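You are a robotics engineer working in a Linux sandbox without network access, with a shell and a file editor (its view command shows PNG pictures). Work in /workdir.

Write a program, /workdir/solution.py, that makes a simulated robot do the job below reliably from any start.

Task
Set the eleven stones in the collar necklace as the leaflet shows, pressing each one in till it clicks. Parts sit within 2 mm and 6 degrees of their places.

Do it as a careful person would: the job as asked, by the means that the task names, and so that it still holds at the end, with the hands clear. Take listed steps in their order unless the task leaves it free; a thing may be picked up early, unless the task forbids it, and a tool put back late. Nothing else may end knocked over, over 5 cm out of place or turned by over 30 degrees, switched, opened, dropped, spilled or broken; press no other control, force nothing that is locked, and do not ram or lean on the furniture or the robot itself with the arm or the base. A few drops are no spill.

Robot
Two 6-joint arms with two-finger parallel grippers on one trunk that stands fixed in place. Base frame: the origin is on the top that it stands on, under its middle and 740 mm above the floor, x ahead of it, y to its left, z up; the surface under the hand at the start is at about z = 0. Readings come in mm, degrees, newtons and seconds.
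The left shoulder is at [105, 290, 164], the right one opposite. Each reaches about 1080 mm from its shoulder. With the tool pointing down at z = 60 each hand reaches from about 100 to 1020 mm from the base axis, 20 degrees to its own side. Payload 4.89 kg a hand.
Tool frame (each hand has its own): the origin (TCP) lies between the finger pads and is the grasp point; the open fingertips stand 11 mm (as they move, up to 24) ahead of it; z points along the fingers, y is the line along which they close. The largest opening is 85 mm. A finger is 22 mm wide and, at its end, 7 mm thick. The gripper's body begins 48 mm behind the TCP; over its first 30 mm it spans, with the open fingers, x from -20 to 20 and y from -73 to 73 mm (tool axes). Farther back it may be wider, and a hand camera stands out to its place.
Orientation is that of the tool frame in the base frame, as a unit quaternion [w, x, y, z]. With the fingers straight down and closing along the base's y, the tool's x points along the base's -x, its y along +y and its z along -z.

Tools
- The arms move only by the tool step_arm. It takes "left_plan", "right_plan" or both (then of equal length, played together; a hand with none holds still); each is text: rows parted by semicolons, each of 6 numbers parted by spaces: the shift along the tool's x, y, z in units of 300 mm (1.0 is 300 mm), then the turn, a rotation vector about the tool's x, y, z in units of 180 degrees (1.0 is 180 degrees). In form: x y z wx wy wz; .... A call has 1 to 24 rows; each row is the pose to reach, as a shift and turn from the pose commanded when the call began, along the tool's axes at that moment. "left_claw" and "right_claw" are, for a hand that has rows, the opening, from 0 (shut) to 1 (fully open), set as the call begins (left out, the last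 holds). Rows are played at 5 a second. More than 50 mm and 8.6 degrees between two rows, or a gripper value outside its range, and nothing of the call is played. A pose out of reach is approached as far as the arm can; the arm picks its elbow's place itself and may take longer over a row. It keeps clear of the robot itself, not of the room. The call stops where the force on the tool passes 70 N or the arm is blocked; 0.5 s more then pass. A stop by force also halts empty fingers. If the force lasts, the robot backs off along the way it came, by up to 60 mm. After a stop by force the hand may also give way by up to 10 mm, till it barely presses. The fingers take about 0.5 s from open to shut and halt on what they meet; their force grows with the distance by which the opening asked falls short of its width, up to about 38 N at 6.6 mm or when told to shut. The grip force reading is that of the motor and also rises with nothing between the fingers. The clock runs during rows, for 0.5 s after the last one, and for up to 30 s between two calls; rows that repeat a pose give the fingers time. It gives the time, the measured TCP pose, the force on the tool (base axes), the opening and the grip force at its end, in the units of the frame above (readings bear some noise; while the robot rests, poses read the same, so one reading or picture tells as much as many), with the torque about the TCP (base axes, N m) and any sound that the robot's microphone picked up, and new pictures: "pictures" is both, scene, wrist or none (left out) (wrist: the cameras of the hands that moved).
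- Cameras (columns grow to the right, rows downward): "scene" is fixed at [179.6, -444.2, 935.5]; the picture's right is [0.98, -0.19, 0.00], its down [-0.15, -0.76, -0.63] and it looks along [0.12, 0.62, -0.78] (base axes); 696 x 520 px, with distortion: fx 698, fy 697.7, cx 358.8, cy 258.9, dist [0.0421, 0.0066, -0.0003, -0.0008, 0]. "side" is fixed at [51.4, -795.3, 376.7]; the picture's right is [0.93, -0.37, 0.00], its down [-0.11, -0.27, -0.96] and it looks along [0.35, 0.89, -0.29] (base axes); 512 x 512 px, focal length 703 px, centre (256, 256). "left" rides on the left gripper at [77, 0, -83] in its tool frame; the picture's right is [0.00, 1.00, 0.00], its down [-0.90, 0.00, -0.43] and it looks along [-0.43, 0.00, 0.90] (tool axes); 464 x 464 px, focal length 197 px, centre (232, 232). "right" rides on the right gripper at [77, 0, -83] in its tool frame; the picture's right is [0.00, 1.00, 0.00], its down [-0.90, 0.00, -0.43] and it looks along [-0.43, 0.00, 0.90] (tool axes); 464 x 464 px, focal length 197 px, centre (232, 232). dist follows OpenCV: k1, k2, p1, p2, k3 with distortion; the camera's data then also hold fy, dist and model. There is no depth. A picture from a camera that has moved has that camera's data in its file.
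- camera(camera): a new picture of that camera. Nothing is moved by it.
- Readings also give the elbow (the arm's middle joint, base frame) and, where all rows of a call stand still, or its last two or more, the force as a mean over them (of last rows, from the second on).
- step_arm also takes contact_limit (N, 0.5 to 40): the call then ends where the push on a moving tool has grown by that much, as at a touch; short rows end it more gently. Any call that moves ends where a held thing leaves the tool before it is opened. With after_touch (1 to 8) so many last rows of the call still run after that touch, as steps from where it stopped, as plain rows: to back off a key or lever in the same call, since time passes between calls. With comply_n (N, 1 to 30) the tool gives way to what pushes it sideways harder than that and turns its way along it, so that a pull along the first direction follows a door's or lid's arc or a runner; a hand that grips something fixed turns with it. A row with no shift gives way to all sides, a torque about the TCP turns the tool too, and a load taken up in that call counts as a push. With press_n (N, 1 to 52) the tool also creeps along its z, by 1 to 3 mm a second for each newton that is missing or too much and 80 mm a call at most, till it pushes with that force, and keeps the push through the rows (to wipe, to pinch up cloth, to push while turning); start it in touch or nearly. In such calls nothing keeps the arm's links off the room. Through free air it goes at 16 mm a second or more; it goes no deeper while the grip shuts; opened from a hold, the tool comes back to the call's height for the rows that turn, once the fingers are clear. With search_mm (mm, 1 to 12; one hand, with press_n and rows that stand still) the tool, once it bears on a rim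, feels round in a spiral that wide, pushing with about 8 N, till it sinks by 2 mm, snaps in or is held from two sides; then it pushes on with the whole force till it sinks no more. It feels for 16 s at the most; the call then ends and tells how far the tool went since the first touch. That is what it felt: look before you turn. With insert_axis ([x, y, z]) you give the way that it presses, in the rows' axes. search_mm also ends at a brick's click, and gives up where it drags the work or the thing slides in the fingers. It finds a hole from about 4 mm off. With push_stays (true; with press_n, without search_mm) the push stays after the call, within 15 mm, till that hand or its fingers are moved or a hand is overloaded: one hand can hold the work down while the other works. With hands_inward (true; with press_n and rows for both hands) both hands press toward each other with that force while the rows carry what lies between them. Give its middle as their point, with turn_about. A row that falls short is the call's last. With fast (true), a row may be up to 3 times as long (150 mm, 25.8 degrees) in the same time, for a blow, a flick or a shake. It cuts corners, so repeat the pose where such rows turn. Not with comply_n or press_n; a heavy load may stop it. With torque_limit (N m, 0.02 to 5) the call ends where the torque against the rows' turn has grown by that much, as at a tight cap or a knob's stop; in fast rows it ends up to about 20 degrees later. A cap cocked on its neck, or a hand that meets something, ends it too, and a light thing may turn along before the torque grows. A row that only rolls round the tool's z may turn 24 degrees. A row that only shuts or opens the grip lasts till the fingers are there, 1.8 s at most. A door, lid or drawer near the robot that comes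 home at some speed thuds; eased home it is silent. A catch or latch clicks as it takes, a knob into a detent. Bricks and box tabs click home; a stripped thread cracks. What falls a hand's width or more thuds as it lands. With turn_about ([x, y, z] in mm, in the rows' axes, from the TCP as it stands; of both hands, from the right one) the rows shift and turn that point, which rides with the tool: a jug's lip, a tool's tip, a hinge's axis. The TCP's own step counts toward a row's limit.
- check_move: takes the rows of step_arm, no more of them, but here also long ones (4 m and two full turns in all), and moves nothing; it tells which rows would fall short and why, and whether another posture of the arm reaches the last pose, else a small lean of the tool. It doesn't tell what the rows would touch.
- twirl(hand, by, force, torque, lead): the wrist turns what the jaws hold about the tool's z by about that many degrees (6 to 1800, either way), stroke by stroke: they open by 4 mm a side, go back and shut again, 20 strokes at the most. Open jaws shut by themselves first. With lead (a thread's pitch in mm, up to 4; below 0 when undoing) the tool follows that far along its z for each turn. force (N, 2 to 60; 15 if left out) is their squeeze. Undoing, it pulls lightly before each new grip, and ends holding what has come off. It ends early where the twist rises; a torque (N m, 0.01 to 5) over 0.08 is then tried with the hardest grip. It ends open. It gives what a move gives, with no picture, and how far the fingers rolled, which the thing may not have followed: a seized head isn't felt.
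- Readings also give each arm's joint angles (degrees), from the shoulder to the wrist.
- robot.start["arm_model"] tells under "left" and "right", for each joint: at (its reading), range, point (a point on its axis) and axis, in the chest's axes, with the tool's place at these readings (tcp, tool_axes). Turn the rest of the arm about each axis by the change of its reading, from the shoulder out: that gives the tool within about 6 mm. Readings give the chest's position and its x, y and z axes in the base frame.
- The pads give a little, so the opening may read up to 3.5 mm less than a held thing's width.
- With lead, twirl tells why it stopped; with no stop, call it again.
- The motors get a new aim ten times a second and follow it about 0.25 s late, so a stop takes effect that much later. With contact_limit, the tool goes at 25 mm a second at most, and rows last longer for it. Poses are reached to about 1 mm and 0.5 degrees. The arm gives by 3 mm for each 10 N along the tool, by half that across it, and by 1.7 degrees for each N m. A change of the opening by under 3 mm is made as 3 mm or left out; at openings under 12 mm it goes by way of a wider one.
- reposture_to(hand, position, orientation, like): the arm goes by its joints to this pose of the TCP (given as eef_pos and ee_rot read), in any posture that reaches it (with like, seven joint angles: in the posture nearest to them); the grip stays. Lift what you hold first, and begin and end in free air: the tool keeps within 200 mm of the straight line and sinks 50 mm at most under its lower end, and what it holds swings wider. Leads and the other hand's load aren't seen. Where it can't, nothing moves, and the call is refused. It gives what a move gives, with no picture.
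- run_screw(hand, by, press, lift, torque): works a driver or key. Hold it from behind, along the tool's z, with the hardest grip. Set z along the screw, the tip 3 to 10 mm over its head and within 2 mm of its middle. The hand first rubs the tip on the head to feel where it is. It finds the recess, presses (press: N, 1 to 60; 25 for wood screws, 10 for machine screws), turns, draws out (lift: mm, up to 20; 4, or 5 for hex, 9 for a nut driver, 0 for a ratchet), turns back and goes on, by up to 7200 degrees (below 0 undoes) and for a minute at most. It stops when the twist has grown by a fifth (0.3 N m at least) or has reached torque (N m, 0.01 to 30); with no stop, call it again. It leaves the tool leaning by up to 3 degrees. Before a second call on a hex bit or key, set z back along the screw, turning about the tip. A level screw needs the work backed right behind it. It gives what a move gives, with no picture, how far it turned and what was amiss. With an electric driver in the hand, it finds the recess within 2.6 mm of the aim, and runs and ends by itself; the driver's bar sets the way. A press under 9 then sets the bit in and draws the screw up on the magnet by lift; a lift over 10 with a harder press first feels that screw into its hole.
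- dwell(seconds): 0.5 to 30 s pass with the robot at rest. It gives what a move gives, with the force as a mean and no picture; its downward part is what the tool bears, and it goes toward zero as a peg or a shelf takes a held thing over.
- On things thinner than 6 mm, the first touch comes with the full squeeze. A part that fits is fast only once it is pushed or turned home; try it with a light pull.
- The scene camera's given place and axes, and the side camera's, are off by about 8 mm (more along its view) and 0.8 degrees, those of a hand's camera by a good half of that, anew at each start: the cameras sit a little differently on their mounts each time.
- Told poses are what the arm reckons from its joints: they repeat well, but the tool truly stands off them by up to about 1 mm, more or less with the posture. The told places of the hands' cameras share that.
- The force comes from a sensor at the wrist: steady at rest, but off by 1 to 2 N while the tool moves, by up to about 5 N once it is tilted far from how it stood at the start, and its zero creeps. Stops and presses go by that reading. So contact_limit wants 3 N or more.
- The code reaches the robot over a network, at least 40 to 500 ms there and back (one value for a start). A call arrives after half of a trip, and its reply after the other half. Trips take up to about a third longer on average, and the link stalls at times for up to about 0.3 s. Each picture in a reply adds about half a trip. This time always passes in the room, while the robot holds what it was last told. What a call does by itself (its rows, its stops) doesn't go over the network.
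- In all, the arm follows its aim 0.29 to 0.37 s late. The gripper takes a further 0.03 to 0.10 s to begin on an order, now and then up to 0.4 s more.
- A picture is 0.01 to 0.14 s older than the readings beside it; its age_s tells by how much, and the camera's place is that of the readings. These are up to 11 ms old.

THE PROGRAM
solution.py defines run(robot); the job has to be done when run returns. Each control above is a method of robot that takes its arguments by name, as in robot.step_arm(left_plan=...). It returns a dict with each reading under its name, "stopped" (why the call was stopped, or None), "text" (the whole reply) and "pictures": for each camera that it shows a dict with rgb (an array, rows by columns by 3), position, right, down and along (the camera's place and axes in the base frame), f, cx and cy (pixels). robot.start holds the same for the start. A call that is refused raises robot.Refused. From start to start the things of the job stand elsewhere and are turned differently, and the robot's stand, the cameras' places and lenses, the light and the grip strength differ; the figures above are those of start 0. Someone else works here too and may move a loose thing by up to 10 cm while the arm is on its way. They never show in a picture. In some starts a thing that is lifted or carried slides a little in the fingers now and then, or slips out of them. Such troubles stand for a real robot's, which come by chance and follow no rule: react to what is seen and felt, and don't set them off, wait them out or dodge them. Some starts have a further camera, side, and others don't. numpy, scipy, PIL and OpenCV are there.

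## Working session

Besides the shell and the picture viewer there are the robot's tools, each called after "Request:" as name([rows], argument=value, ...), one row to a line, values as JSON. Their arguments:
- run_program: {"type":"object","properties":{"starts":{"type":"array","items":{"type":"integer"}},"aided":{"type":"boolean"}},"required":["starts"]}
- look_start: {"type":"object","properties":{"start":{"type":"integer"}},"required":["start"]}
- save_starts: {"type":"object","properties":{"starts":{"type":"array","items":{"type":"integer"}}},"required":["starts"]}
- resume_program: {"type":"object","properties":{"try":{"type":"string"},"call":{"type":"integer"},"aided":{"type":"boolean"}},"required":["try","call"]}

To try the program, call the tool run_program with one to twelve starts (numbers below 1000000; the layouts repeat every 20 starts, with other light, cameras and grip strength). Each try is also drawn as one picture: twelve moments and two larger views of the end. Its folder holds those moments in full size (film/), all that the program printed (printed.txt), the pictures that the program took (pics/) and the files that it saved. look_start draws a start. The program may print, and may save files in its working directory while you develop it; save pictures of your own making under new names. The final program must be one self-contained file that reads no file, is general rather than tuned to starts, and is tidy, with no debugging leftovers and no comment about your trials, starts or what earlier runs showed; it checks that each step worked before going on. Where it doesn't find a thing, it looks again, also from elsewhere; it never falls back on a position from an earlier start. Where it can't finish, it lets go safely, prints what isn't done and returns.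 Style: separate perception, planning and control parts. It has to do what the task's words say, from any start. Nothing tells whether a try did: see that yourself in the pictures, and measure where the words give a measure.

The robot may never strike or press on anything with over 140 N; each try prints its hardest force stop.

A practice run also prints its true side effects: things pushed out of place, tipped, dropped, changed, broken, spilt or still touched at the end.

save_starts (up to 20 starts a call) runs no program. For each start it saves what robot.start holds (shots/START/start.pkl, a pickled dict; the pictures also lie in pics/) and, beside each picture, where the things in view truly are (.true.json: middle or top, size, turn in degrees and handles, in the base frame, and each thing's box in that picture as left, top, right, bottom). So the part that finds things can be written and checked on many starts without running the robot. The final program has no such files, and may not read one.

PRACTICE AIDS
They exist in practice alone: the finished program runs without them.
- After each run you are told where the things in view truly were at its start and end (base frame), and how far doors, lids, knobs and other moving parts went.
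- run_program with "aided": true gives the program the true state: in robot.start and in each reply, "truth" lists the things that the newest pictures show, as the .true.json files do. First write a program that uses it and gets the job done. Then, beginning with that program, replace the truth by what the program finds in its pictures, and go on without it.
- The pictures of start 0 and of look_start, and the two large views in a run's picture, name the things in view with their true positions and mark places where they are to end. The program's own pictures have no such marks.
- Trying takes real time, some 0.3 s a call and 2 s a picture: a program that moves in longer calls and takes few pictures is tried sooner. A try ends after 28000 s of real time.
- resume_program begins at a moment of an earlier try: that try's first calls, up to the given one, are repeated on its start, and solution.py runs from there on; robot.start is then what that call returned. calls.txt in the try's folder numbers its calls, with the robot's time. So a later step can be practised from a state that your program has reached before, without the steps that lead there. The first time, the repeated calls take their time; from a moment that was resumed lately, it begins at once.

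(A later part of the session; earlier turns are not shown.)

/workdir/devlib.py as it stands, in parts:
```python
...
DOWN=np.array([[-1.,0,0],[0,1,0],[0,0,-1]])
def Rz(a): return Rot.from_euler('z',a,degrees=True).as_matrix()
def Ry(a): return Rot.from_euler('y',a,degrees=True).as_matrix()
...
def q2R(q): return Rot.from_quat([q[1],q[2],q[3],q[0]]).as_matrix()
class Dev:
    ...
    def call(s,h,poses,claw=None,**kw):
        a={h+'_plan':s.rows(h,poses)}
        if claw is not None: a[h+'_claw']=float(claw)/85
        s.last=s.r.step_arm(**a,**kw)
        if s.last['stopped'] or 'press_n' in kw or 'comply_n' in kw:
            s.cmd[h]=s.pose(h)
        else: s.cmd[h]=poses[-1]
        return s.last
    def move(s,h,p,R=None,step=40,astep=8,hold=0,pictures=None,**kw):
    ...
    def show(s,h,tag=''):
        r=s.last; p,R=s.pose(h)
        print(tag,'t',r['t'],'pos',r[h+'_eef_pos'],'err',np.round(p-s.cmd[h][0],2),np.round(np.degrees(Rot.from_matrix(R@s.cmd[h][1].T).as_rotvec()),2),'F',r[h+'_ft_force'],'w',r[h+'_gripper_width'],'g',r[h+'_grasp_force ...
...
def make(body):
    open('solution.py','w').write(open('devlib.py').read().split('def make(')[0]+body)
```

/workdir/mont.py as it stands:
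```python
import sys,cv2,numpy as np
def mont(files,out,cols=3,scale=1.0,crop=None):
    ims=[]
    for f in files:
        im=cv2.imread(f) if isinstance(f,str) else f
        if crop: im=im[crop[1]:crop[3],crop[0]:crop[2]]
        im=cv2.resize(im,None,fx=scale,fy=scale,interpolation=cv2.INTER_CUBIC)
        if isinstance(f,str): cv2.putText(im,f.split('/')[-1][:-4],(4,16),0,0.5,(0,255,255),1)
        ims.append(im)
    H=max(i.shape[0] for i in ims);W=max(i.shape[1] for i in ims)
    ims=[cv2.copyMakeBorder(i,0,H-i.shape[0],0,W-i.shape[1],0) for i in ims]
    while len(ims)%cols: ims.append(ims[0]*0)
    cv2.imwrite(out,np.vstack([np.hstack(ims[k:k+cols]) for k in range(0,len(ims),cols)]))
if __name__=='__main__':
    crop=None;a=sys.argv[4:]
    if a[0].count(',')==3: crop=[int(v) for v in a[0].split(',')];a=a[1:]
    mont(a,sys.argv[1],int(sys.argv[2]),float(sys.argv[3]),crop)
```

View /workdir/tmp/a.png

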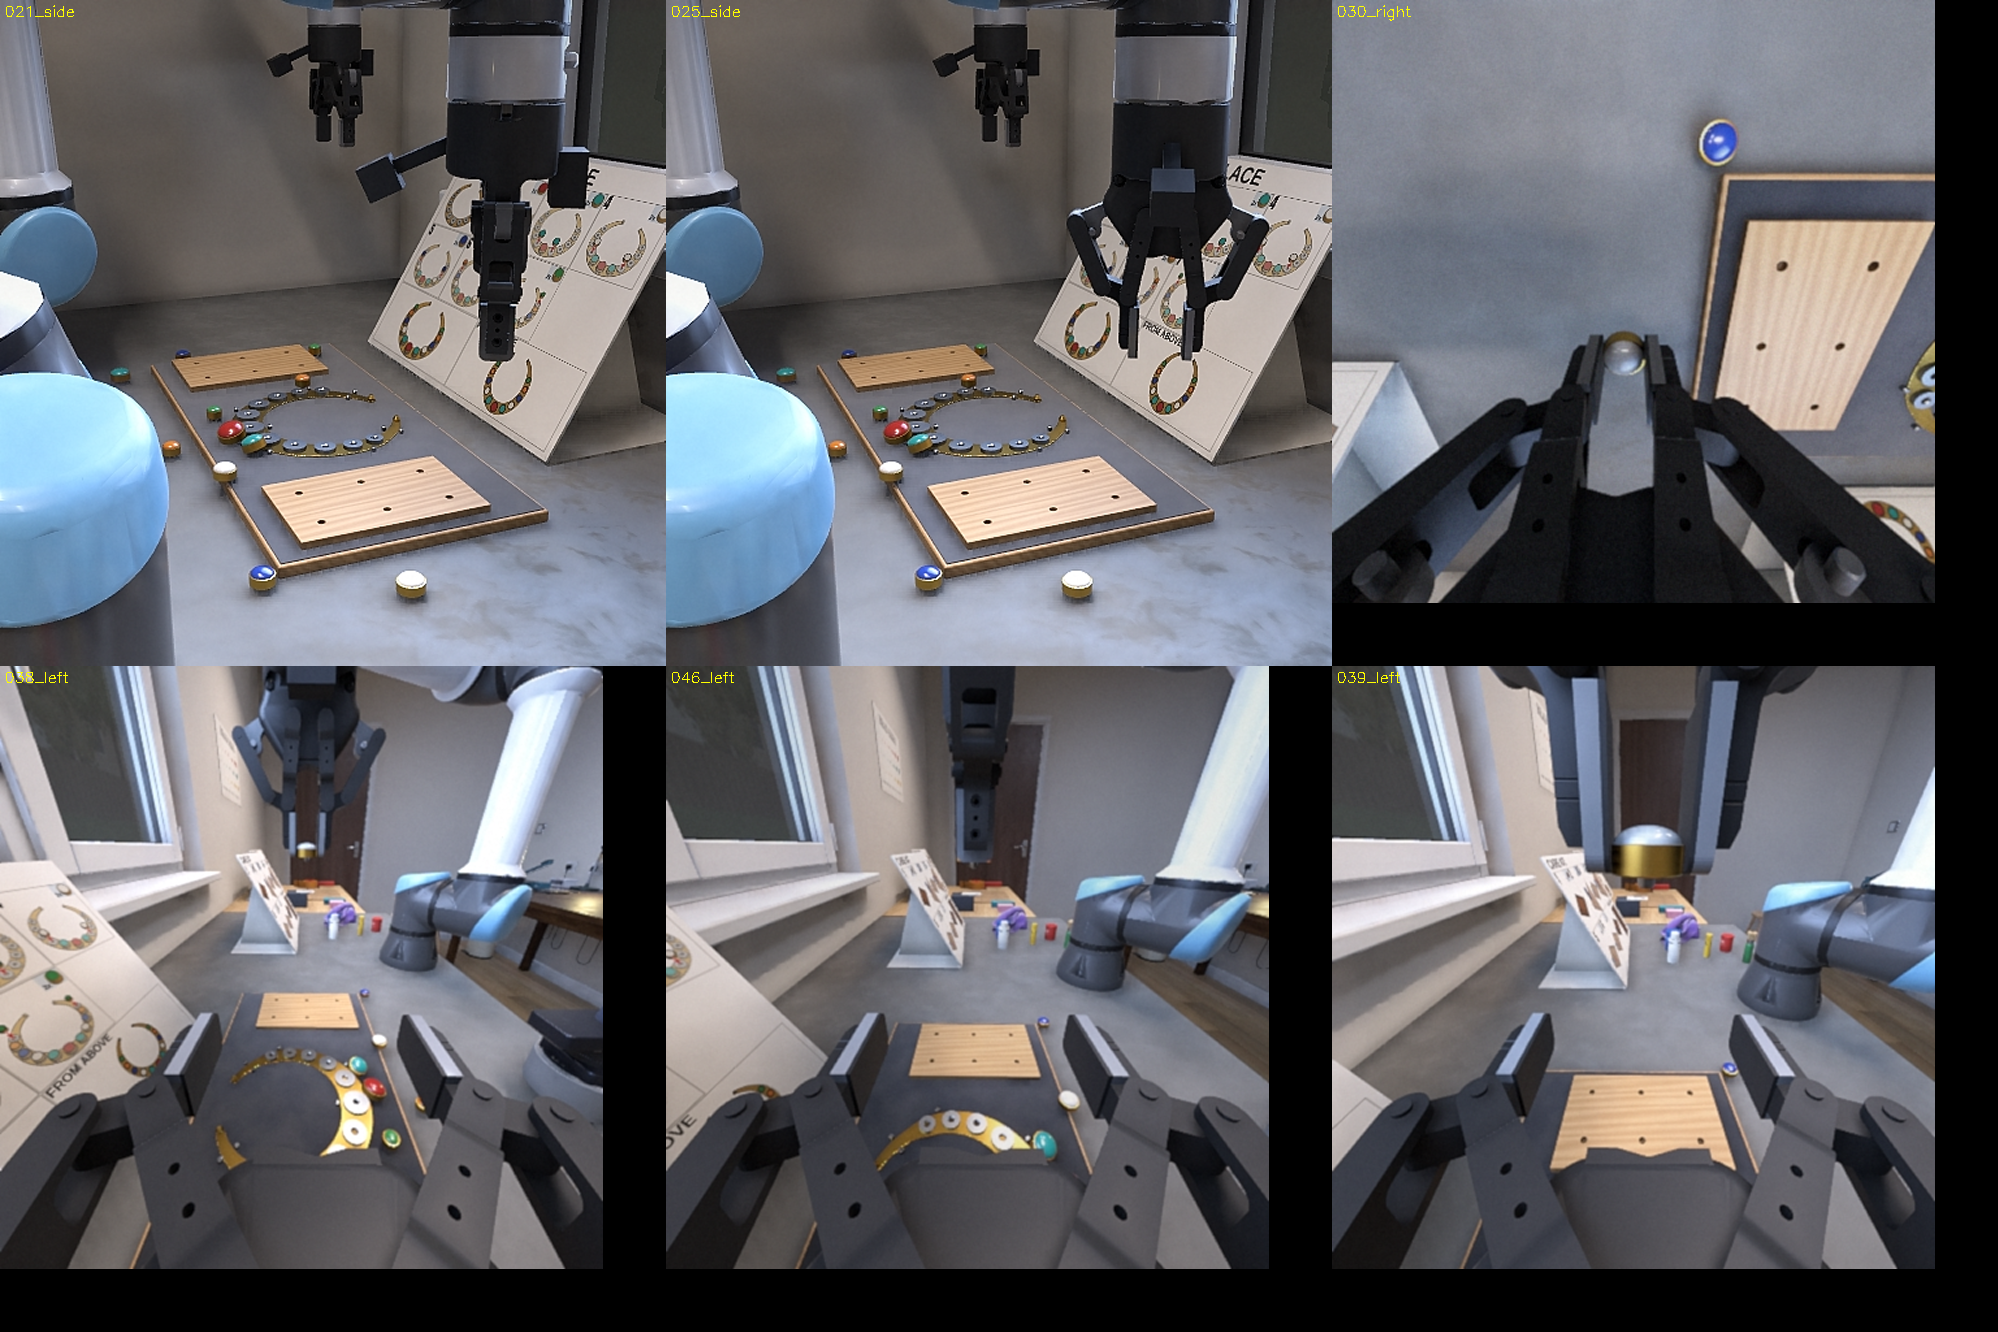

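View /workdir/tmp/b.png

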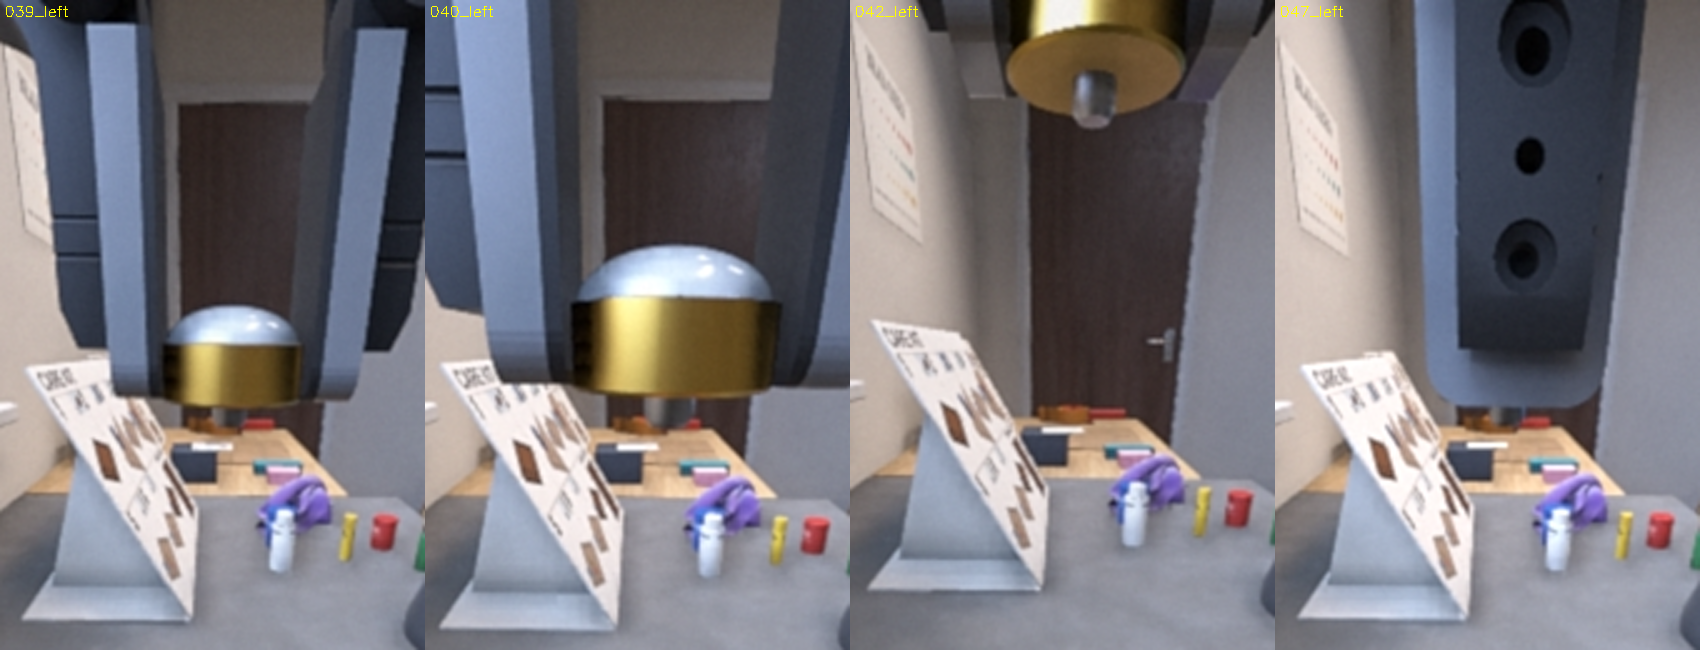

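```bash
cd /workdir && cat > geo.py <<'EOF'
import numpy as np, cv2, pickle
from devlib import *
def camR(p): return np.array([p['right'],p['down'],p['along']],float).T
def proj(p,X):
    c=(np.asarray(X,float)-p['position'])@camR(p); return np.stack([p['cx']+p['f']*c[...,0]/c[...,2],p['cy']+p['f']*c[...,1]/c[...,2]],-1)
def rect(p,o,u,v,ur,vr,s,grid=None):
    a,b=np.meshgrid(np.arange(ur[0],ur[1],1/s),np.arange(vr[0],vr[1],1/s))
    uv=proj(p,np.array(o,float)+a[...,None]*np.array(u,float)+b[...,None]*np.array(v,float)).astype(np.float32)-0.5
    im=cv2.remap(p['rgb'][...,::-1].copy(),uv[...,0],uv[...,1],cv2.INTER_CUBIC)
    if grid:
        ov=im.copy()
        for g in np.arange(np.ceil(ur[0]/grid)*grid,ur[1],grid):
            x=int((g-ur[0])*s); cv2.line(ov,(x,0),(x,im.shape[0]),(0,255,0),1); cv2.putText(im,'%d'%g,(x+1,10),0,0.35,(0,255,255),1)
        for g in np.arange(np.ceil(vr[0]/grid)*grid,vr[1],grid):
            y=int((g-vr[0])*s); cv2.line(ov,(0,y),(im.shape[1],y),(0,255,0),1); cv2.putText(im,'%d'%g,(1,y-1),0,0.35,(0,255,255),1)
        im=cv2.addWeighted(im,0.75,ov,0.25,0)
    return im
def L(f): return pickle.load(open(f,'rb'))
EOF
python3 -c "
from geo import *; from mont import mont
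D='runs/004_start0/'
r=L(D+'k_v0.pkl')
for k in range(12):
    r=L(D+'k_v%d.pkl'%k); p=r['pictures']['right']; R=q2R(r['right_ee_rot'])
    if k<4: print(R.T@(p['position']-r['right_eef_pos']), (R.T@camR(p)).round(4).ravel(), p['age_s'])
ims=[]
r=L(D+'k_s0.pkl'); p=r['pictures']['side']; R=Rz(-30)@DOWN; g=lambda im:(255*(im/255.)**0.5).astype(np.uint8)
ims.append(g(rect(p,[380,-274,200],R[:,0],R[:,2],(-90,110),(-200,40),3,20)))
l,r=L(D+'k_s1.pkl'); p=r['pictures']['side']; R=Rz(60)@DOWN
ims.append(g(rect(p,[380,-274,200],R[:,1],R[:,2],(-100,100),(-200,40),3,20)))
r=L(D+'k_p0.pkl'); p=r['pictures']['left']; R=q2R(r['right_ee_rot'])
ims.append(g(rect(p,r['right_eef_pos'],R[:,1],R[:,2],(-60,60),(-100,40),5,10)))
mont(ims,'tmp/a.png',3,1)
ims=[]
for k in 'p1','p2','p5':
    r=L(D+'k_%s.pkl'%k); p=r['pictures']['left']; R=q2R(r['right_ee_rot'])
    ims.append(g(rect(p,r['right_eef_pos'],[1,0,0],R[:,2],(-30,30),(-20,36),10,5)))
mont(ims,'tmp/b.png',3,1)
"
```

```text
[ 76.62756922  -0.88443485 -83.22862134] [-2.000e-04 -9.020e-01 -4.317e-01  1.000e+00  0.000e+00 -7.000e-04
  7.000e-04 -4.317e-01  9.020e-01] 0.051
[ 76.62690085  -0.58443605 -83.22809923] [-3.000e-04 -9.019e-01 -4.320e-01  1.000e+00 -1.000e-04 -4.000e-04
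  4.000e-04 -4.320e-01  9.019e-01] 0.032
[ 77.07892319  -0.78872427 -83.16031213] [ 6.000e-04 -9.019e-01 -4.321e-01  1.000e+00  7.000e-04 -1.000e-04
  4.000e-04 -4.320e-01  9.018e-01] 0.032
[ 77.60118032  -0.44021632 -82.96814463] [-4.000e-04 -9.027e-01 -4.303e-01  1.000e+00  3.000e-04 -1.300e-03
  1.300e-03 -4.303e-01  9.027e-01] 0.033
```

View /workdir/tmp/a.png

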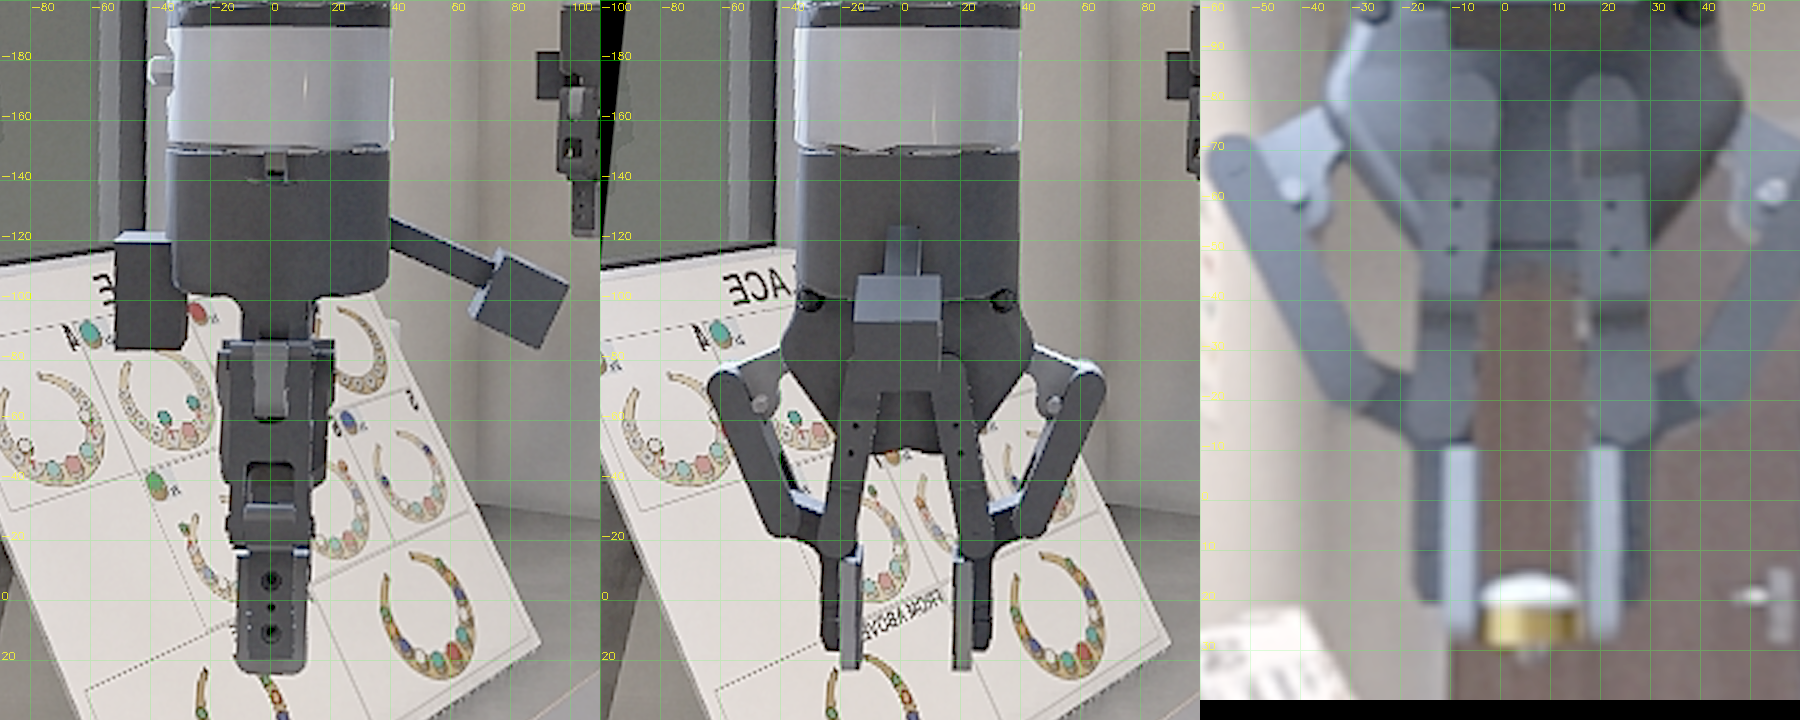

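View /workdir/tmp/b.png

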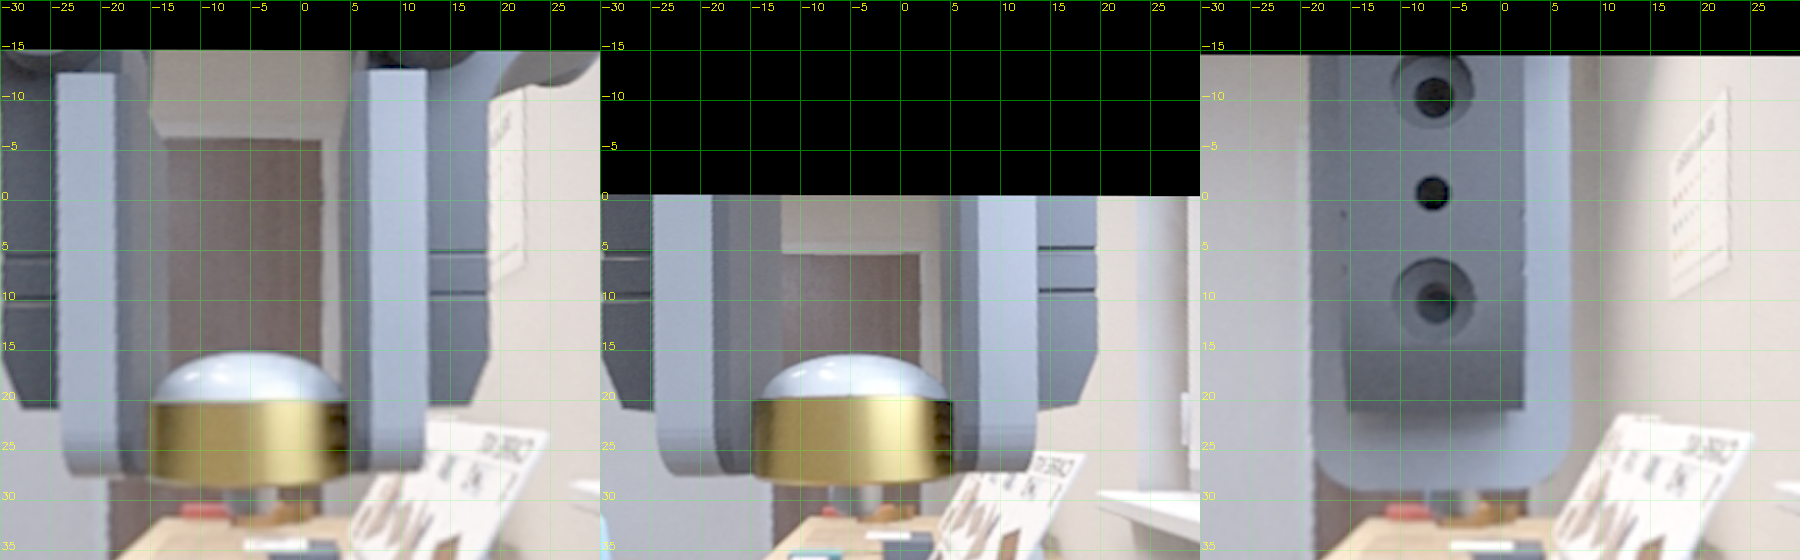

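```bash
cd /workdir && python3 -c "
from geo import *; from mont import mont
D='runs/004_start0/'
ims=[]
r=L(D+'k_v0.pkl'); p=r['pictures']['right']
ims.append(rect(p,[355,35,19],[0,1,0],[1,0,0],(-280,280),(-140,140),3,20))
r=L(D+'k_v8.pkl'); p=r['pictures']['right']
ims.append(rect(p,[355,35,20],[0,1,0],[1,0,0],(-140,140),(-100,100),6,10))
cv2.imwrite('tmp/a.png',np.vstack(ims))
"
```

```text
(no output)
```

View /workdir/tmp/a.png

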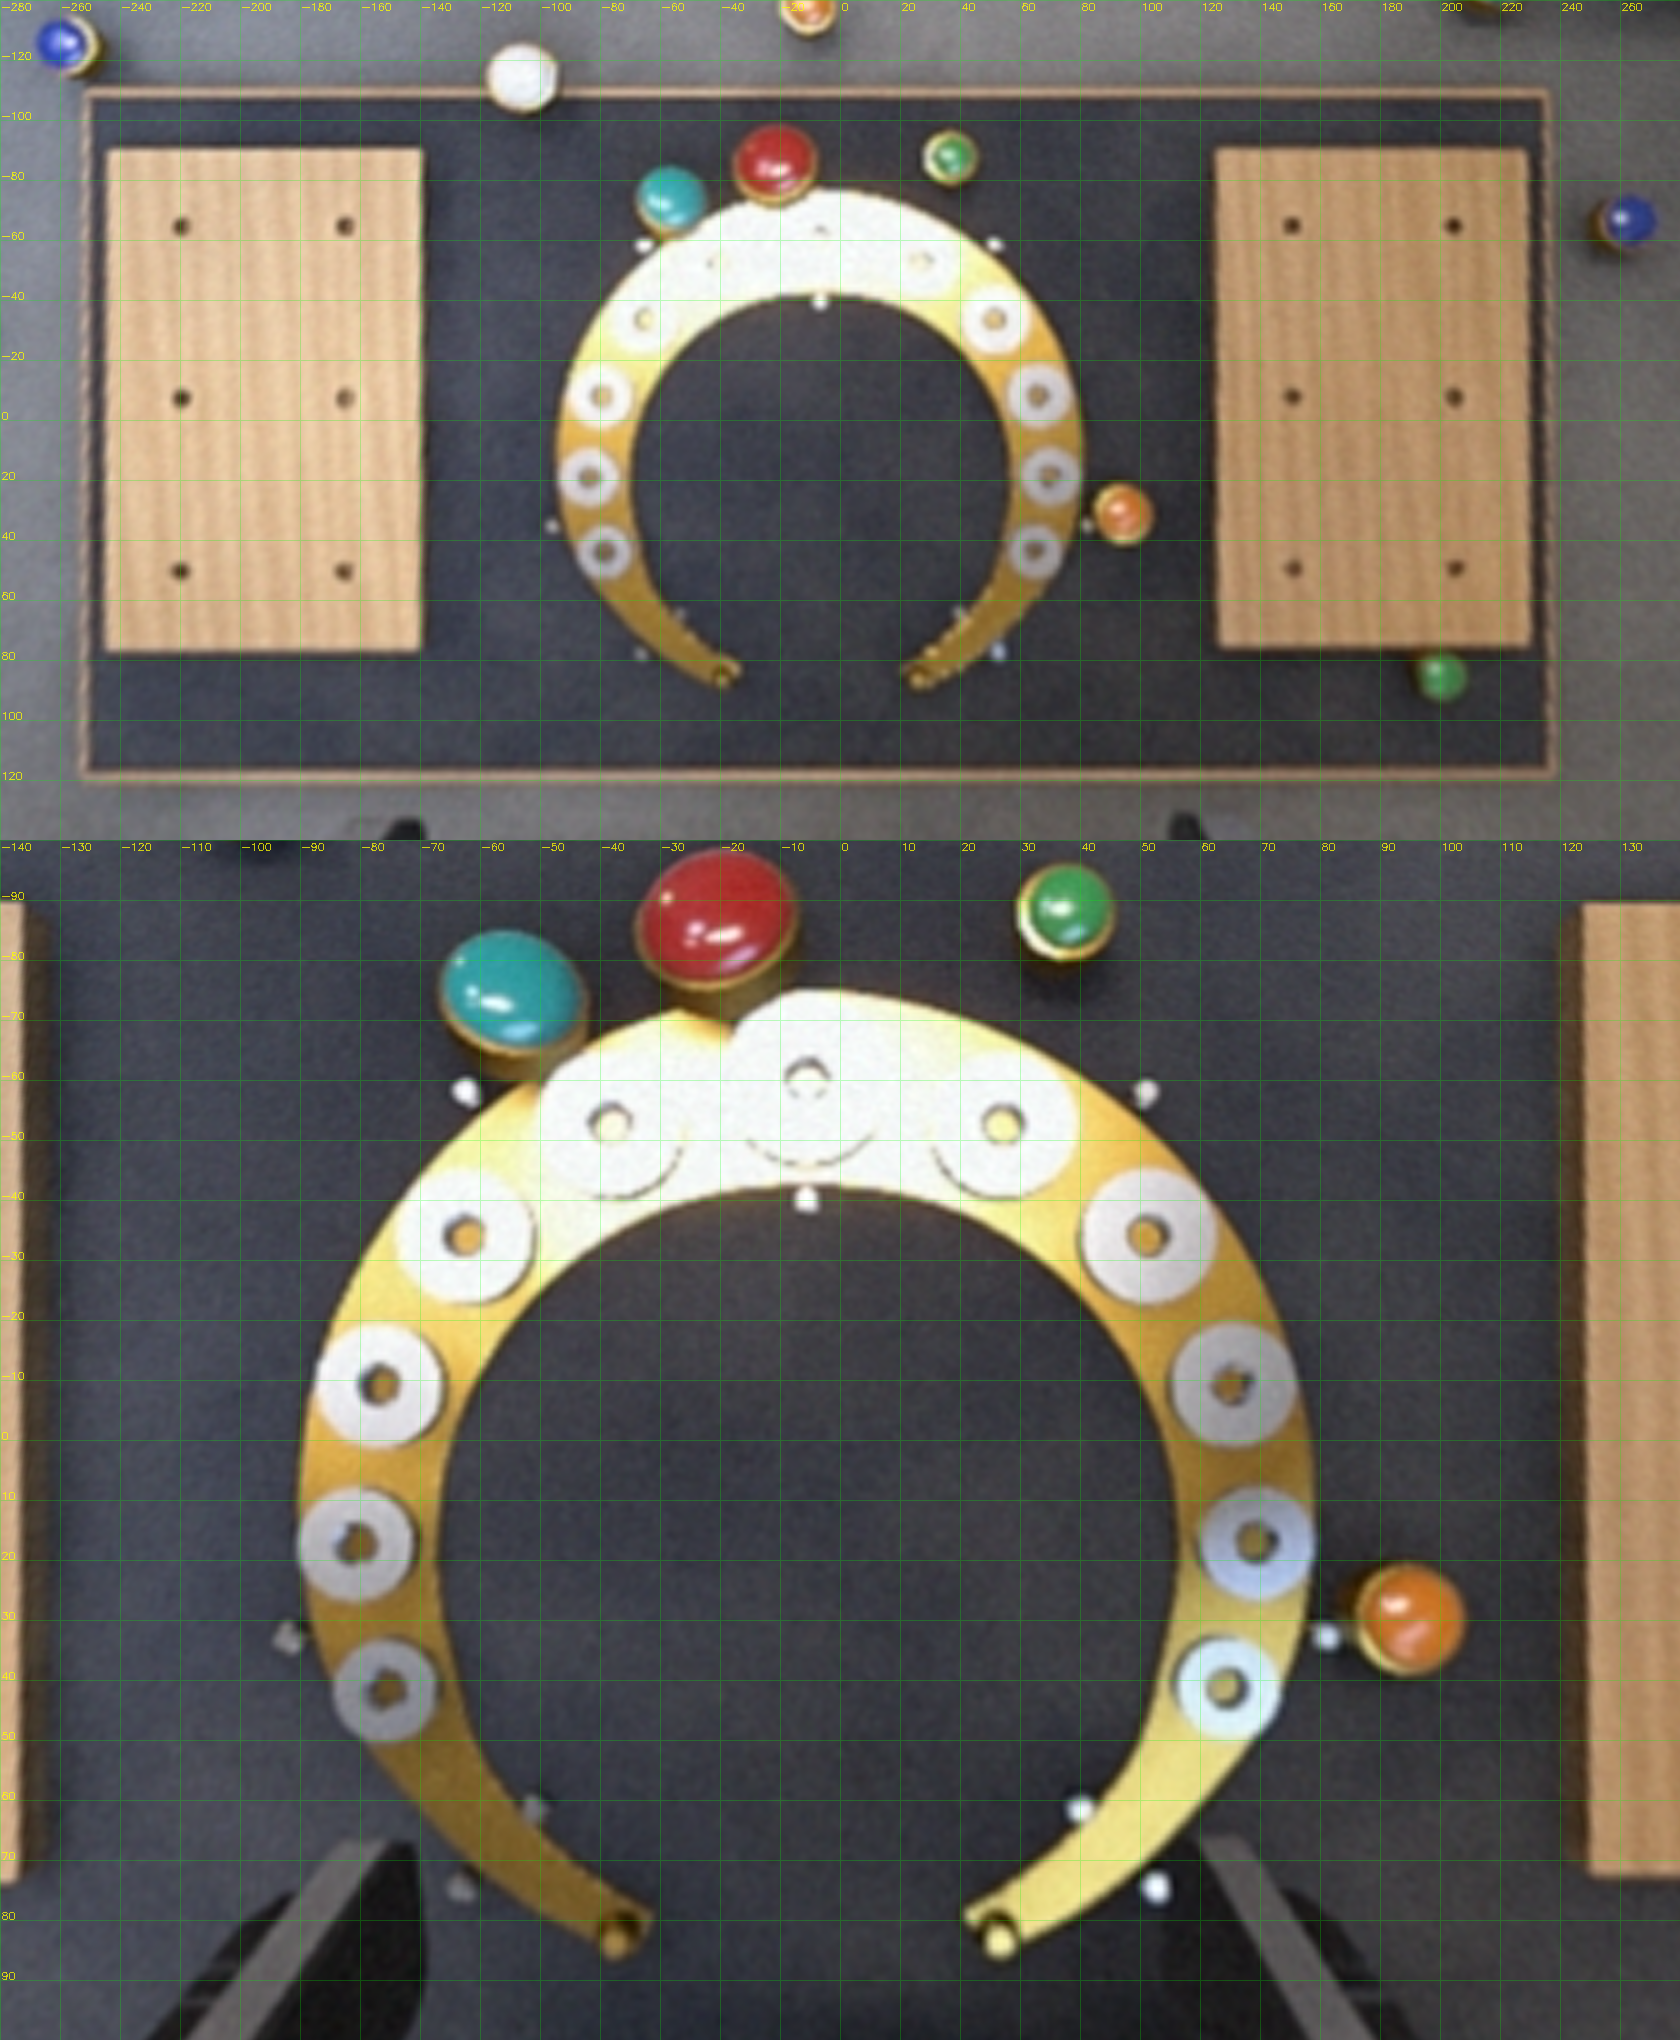

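```bash
cd /workdir && cat > ba1.py <<'EOF'
from geo import *
from scipy.optimize import least_squares
D='runs/004_start0/'
NOM=np.array([[0,1,0],[-0.9019,0,-0.4319],[-0.4319,0,0.9019]]).T
NOM=Rot.from_matrix(NOM).as_matrix()
V=[]
for k in range(12):
    r=L(D+'k_v%d.pkl'%k); p=r['pictures']['right']
    R=Rot.from_matrix(camR(p)).as_matrix()@NOM.T
    V.append(dict(p=p,R=R,t=np.array(r['right_eef_pos'])))
    print(np.round(p['position']-V[-1]['t']-R@[77,0,-83],2), np.degrees(Rot.from_matrix(R@q2R(r['right_ee_rot']).T).as_rotvec()).round(2))
H=np.array([[355+x,35+y,19] for y in(-216,-160,160,216) for x in (-74,-15,44)],float)
def cam(v,q):
    R=v['R']@NOM@Rot.from_rotvec(q[3:6]).as_matrix()
    return dict(position=v['t']+v['R']@(np.array([77,0,-83])+q[:3]),right=R[:,0],down=R[:,1],along=R[:,2],f=197.4+q[6],cx=232+q[7],cy=232+q[8],rgb=v['p']['rgb'])
def pr(c,X,q):
    uv=proj(c,X); d=(uv-232)/197.4
    return uv+197.4*d*q[9]*(d**2).sum(-1,keepdims=True)
def holes(c,H,win):
    out=[]
    for j,h in enumerate(H):
        uv=proj(c,h)
        if not(8<uv[0]<456 and 8<uv[1]<456): continue
        s=4; im=rect(c,h,[1,0,0],[0,1,0],(-win,win+.01),(-win,win+.01),s).astype(np.float32)[...,2]
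        bg=np.median(im)
        if bg<100: continue
        b=cv2.GaussianBlur(im,(0,0),1.5*s); y,x=np.unravel_index(b.argmin(),b.shape)
        yy,xx=np.mgrid[:im.shape[0],:im.shape[1]]
        rr=np.hypot(xx-x,yy-y)/s
        ring=im[(rr>5.5)&(rr<8)]
        if ring.min()<0.75*bg or b.min()>0.75*bg or min(x,y,im.shape[0]-x,im.shape[0]-y)<5*s: continue
        w=np.clip((0.9*bg-im)/(0.25*bg),0,1)*(rr<5.5)
        X=h+[(w*xx).sum()/w.sum()/s-win,(w*yy).sum()/w.sum()/s-win,0]
        out.append((j,proj(c,X)))
    return out
for free in ([0,1,2,3,4,5],[0,1,2,3,4,5,6],[0,1,2,3,4,5,6,7,8],[0,1,2,3,4,5,6,7,8,9]):
  q=np.zeros(10)
  for it in range(3):
    obs=[holes(cam(v,q),H,20 if it==0 else 10) for v in V]
    def res(x):
        qq=np.zeros(10); qq[free]=x[:len(free)]; HH=x[len(free):].reshape(-1,3)
        return np.concatenate([(pr(cam(v,qq),HH[[j for j,_ in o]],qq)-np.array([u for _,u in o])).ravel() for v,o in zip(V,obs) if o])
    s=least_squares(res,np.r_[q[free],H.ravel()],loss='soft_l1',f_scale=0.3)
    q[free]=s.x[:len(free)]; H=s.x[len(free):].reshape(-1,3)
  print([len(o) for o in obs],'rms',np.sqrt(np.mean(s.fun**2)).round(3),np.median(abs(s.fun)).round(3),q[:3].round(2),np.degrees(q[3:6]).round(2),q[6:].round(3)); print((H-[355,35,0]).round(2).T)
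  pickle.dump((V,q,H),open('tmp/ba%d.pkl'%len(free),'wb'))
EOF
python3 ba1.py
```

```text
[ 0.39 -0.96  0.12] [-0.04  0.01 -0.  ]
[ 0.43 -0.64  0.13] [-0.02 -0.   -0.01]
[ 0.5  -0.6   0.17] [-0.01 -0.02  0.03]
[ 0.57 -0.77  0.02] [-0.1  -0.08 -0.  ]
[ 0.29 -0.94  0.22] [-0.11 -0.12 -0.05]
[ 0.39 -0.71  0.05] [-0.07 -0.01  0.05]
[ 0.55 -0.58  0.23] [ 0.14 -0.12  0.03]
[ 0.14 -0.36 -0.16] [ 0.12 -0.17  0.07]
[ 0.37 -0.66  0.06] [ 0.05 -0.03 -0.03]
[ 0.42 -0.6   0.18] [ 0.07  0.06 -0.1 ]
[ 0.37 -0.53  0.16] [ 0.02 -0.03 -0.05]
[ 0.52 -0.56 -0.11] [ 0.08  0.05 -0.08]
[11, 11, 7, 11, 5, 11, 9, 7, 6, 6, 6, 8] rms 0.093 0.064 [ 2.44  4.38 -3.9 ] [0.39 0.31 0.14] [0. 0. 0. 0.]
[[ -69.59  -11.59   46.44  -69.64  -11.61   46.42  -69.74  -11.71   46.37
   -69.84  -11.69   46.36]
 [-214.8  -214.89 -214.8  -159.77 -159.75 -159.68  160.27  160.24  160.38
   215.4   215.35  215.38]
 [  18.86   18.75   18.89   18.85   18.92   18.94   19.     18.96   19.07
    18.59   18.79   18.9 ]]
[12, 12, 8, 12, 6, 12, 10, 8, 6, 6, 6, 8] rms 0.094 0.061 [ 2.51  4.39 -4.01] [0.39 0.31 0.14] [0.117 0.    0.    0.   ]
[[ -69.59  -11.59   46.44  -69.64  -11.61   46.42  -69.73  -11.7    46.37
   -69.73  -11.68   46.37]
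 [-214.77 -214.88 -214.79 -159.74 -159.73 -159.66  160.26  160.23  160.37
   215.38  215.36  215.38]
 [  18.86   18.74   18.86   18.88   18.92   18.94   19.03   18.97   19.08
    18.91   18.78   18.89]]
[12, 12, 8, 12, 6, 12, 10, 8, 6, 6, 6, 8] rms 0.091 0.058 [ 2.47  4.47 -4.06] [0.38 0.32 0.14] [0.134 0.126 0.099 0.   ]
[[ -69.58  -11.58   46.44  -69.63  -11.61   46.42  -69.73  -11.71   46.36
   -69.74  -11.68   46.37]
 [-214.76 -214.86 -214.77 -159.72 -159.72 -159.65  160.27  160.23  160.36
   215.38  215.36  215.39]
 [  18.82   18.69   18.82   18.84   18.88   18.91   19.03   18.99   19.1
    18.88   18.78   18.89]]
[12, 12, 8, 12, 6, 12, 10, 8, 6, 6, 6, 8] rms 0.091 0.058 [ 2.48  4.47 -4.07] [0.38 0.32 0.14] [0.135 0.125 0.093 0.   ]
[[ -69.58  -11.58   46.44  -69.64  -11.61   46.42  -69.73  -11.71   46.36
   -69.75  -11.68   46.37]
 [-214.76 -214.87 -214.77 -159.72 -159.72 -159.66  160.27  160.23  160.36
   215.39  215.37  215.39]
 [  18.82   18.69   18.83   18.84   18.88   18.91   19.04   18.99   19.11
    18.88   18.78   18.89]]
```

```bash
cd /workdir && cat > m1.py <<'EOF'
from geo import *
from mont import mont
from scipy.optimize import least_squares, minimize
from scipy.ndimage import map_coordinates
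V,q,H=L('tmp/ba6.pkl')
NOM=Rot.from_matrix(np.array([[0,1,0],[-0.9019,0,-0.4319],[-0.4319,0,0.9019]]).T).as_matrix()
def cam(v,q):
    R=v['R']@NOM@Rot.from_rotvec(q[3:6]).as_matrix()
    return dict(position=v['t']+v['R']@(np.array([77,0,-83])+q[:3]),right=R[:,0],down=R[:,1],along=R[:,2],f=197.4,cx=232,cy=232,rgb=v['p']['rgb'])
C=[cam(v,q) for v in V]
O=np.array([355.33,35.28,0])
def edge_circle(c,X,r,rng,ch):
    a=np.linspace(0,2*np.pi,48,endpoint=False); n=np.stack([np.cos(a),np.sin(a),0*a],1); t=np.arange(-rng,rng,.1)
    P=X+n[:,None]*(r+t)[None,:,None]; uv=proj(c,P)-.5
    im=c['rgb'].astype(float); 
    pr=np.stack([map_coordinates(im[...,k],[uv[...,1],uv[...,0]],order=3) for k in range(3)],-1)
    g=np.linalg.norm(np.gradient(pr,axis=1),axis=2); k=g.argmax(1)
    return uv[np.arange(48),k]+.5, g.max(1)
def back(c,uv,z):
    d=np.c_[(uv-232)/197.4,np.ones(len(uv))]@camR(c).T; return c['position']+d*((z-c['position'][2])/d[:,2])[:,None]
if __name__=='__main__':
  S=[(-68,0,14.5),(-60,34,12.5),(-41,59,11.5),(-15,74,10.5),(12,78,9.5),(37,73,8.5)]
  for x,y,r in S+[(x,-y,r) for x,y,r in S[1:]]:
    p=np.array([x,y,20,r],float)
    for it in range(4):
        E=[edge_circle(c,O+p[:3],p[3],2.5 if it<2 else 1.2,0) for c in C[:9]]
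        def res(p): return np.concatenate([(np.linalg.norm(back(c,uv,p[2])[:,:2]-O[:2]-p[:2],axis=1)-p[3])[g>2] for c,(uv,g) in zip(C,E)])
        s=least_squares(res,p,loss='cauchy',f_scale=.2); p=s.x
    print(p.round(2),np.median(abs(s.fun)).round(2),len(s.fun))
  ims=[np.median([rect(c,O+[0,0,z],[0,1,0],[1,0,0],(-10,270),(-130,130),4,10) for c in C[:9]+C[10:]],0).astype(np.uint8) for z in (19,)]
  ims.append(rect(C[10],O+[0,0,19],[0,1,0],[1,0,0],(100,270),(-130,130),4,10))
  cv2.imwrite('tmp/a.png',np.hstack(ims))
EOF
python3 m1.py
```

```text
[-6.612e+01  2.000e-02  1.803e+01  1.487e+01] 0.31 232
[-58.16  34.26  18.24  12.77] 0.2 239
[-38.68  59.64  17.76  11.77] 0.2 396
[-12.69  74.29  17.93  10.79] 0.2 432
[14.88 78.36 17.74  9.93] 0.21 432
[40.27 73.21 17.76  8.89] 0.2 432
[-58.21 -34.32  18.35  12.85] 0.2 218
[-38.73 -59.33  18.46  11.81] 0.2 293
[-12.7  -74.09  18.5   10.74] 0.2 410
[ 14.84 -78.07  18.36   9.81] 0.2 432
[ 40.19 -72.97  17.99   8.83] 0.2 429
```

View /workdir/tmp/a.png

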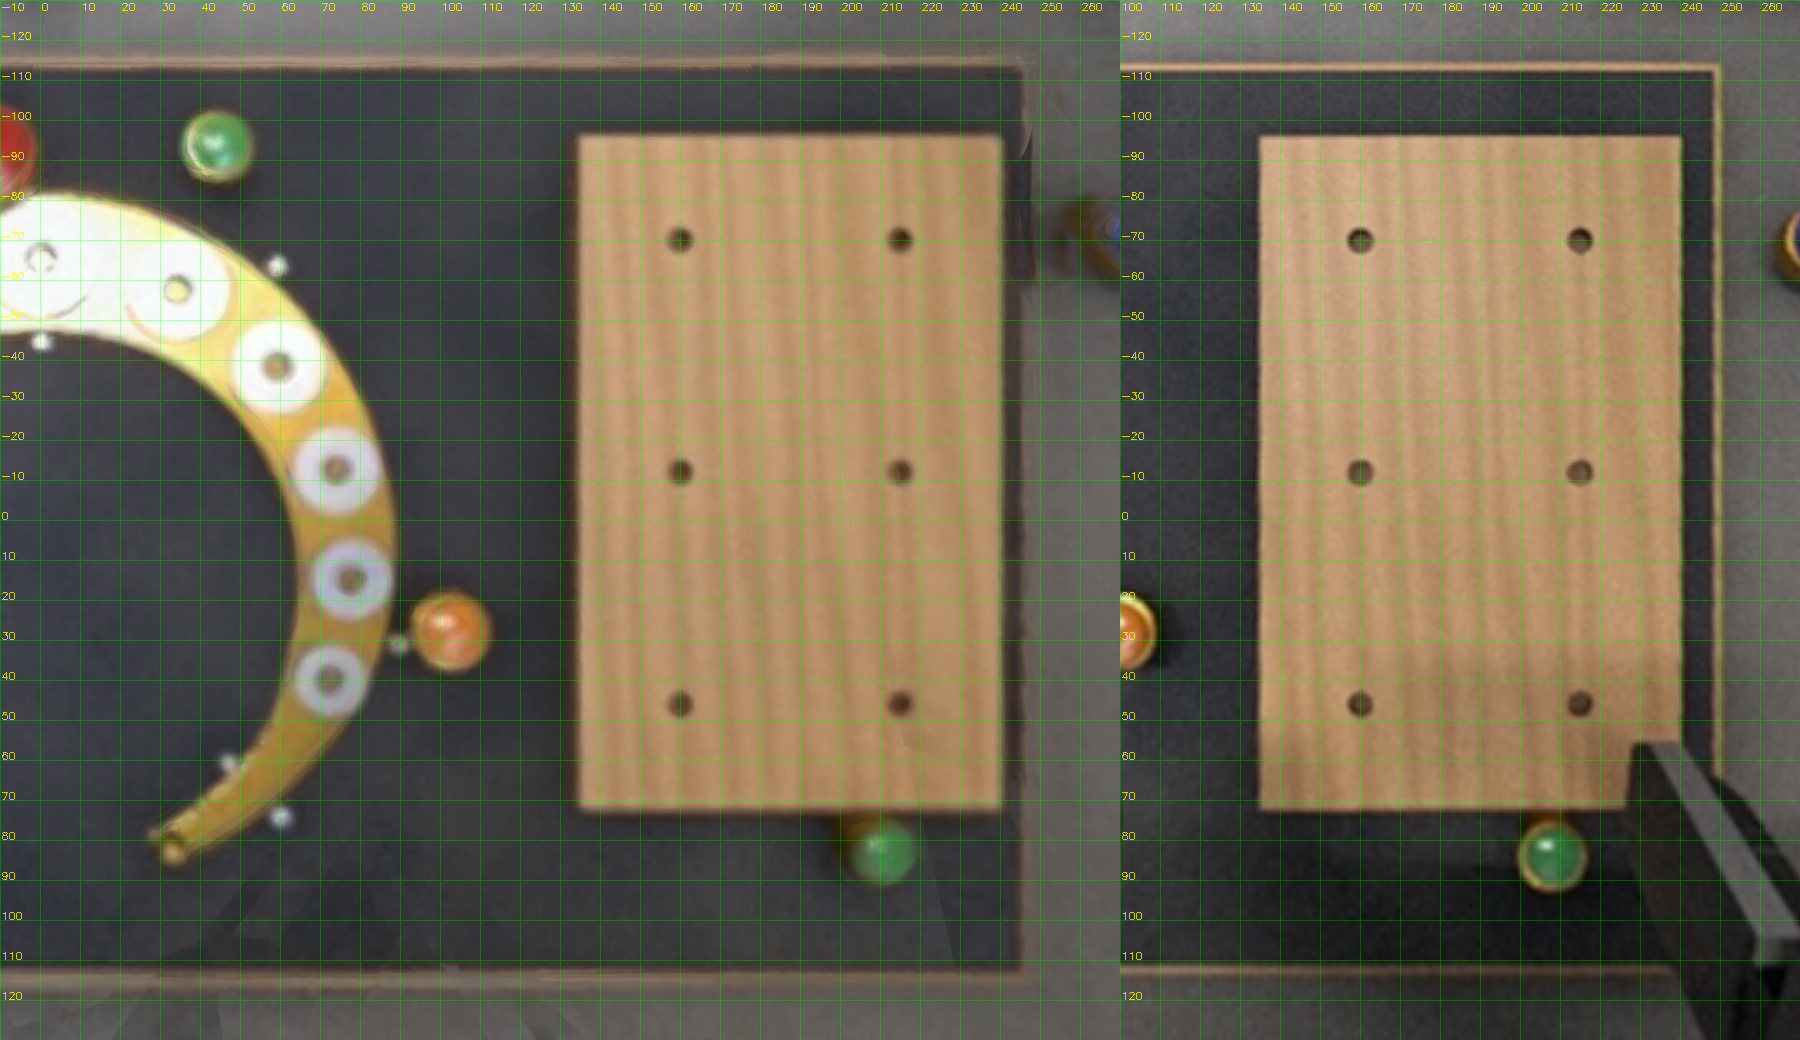

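```bash
cd /workdir && cat > e3.py <<'EOF'
SE=[(-66.05,0),(-58.15,34.2),(-38.7,59.4),(-12.7,74.1),(14.85,78.1),(40.2,73.0)]
def run(robot):
    d=Dev(robot); h='right'; O=np.array([355.3,35.25])
    base=set(robot.start)
    def extra():
        r=d.last; print('     ',{k:v for k,v in r.items() if k not in base and 'joints allow' not in k},[l for l in r['text'].split('\n') if l.split(':')[0] not in r])
    def tr(i):
        r=robot.camera(camera='right'); e=r['truth'][i]; print('   truth',e['centre'],e['tilt'],e['foot_top_z'])
    d.move(h,[400,-96,300],DOWN)
    d.move(h,[380,-330,60],DOWN)
    for w in (85,55,40,25,0):
        d.move(h,[380,-330,40],DOWN,claw=w,hold=3)
        d.move(h,[380,-330,5],DOWN,step=2,contact_limit=3); d.show(h,'touch%d'%w)
        if w==85: extra()
    def pick(x,y,z,D):
        d.move(h,[*d.cmd[h][0][:2],90]); d.move(h,[x,y,90],DOWN,claw=D+12)
        d.move(h,[x,y,z+30.5],DOWN,step=12,hold=2)
        d.move(h,[x,y,z+30.5],DOWN,claw=0,hold=2); d.show(h,'shut')
        d.move(h,[x,y,90],DOWN)
    def above(k,side,off):
        s=O+np.array(SE[k])*[1,side]; yaw=np.degrees(np.arctan2(SE[k][1]*side,SE[k][0]-12))-90*side
        R=Rz(yaw)@DOWN
        d.move(h,[*(s+off),90],R); d.move(h,[*(s+off),53],R,hold=2); d.show(h,'above')
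        return s+off,R
    pick(319,-274,0,22); s,R=above(2,1,[0,0])
    for z in (50,48,47,46,45,44,43,42,41,40,39,38,37,36):
        d.move(h,[*s,z],R,hold=2); d.show(h,'z%d'%z); extra()
        if 'click' in d.last['text']: break
    tr(4)
    d.move(h,[*s,45],R,claw=30,hold=2); d.show(h,'open'); d.move(h,[*s,90],R); tr(4)
    pick(221,-225,0,20); s,R=above(3,-1,[1.5,1.5])
    d.call(h,[d.cmd[h]]*3,press_n=30,search_mm=5); d.show(h,'search'); extra(); tr(5)
    d.move(h,d.cmd[h][0],R,claw=30,hold=2); d.show(h,'open'); d.move(h,[*s,90],R); tr(5)
    pick(207,31,0,18); s,R=above(4,-1,[0,1.0])
    d.move(h,[*s,40],R,step=1,contact_limit=4); d.show(h,'touch'); extra()
    d.call(h,[d.cmd[h]]*10,press_n=30); d.show(h,'press'); extra(); tr(8)
    d.move(h,d.cmd[h][0],R,claw=28,hold=2); d.show(h,'open'); d.move(h,[*s,90],R); tr(8)
    pick(263,79,12,16); s,R=above(5,-1,[-2.5,0])
    d.move(h,[*s,40],R,step=1,contact_limit=4); d.show(h,'touch'); extra()
    d.call(h,[d.cmd[h]]*3,press_n=20,search_mm=4); d.show(h,'search'); extra(); tr(9)
    d.move(h,d.cmd[h][0],R,claw=26,hold=2); d.show(h,'open'); d.move(h,[*s,90],R); tr(9)
    d.move(h,[400,35,100],Ry(15)@DOWN,claw=85,hold=2,pictures='wrist')
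EOF
python3 -c "import devlib;devlib.make(open('e3.py').read())"
```

```text
(no output)
```

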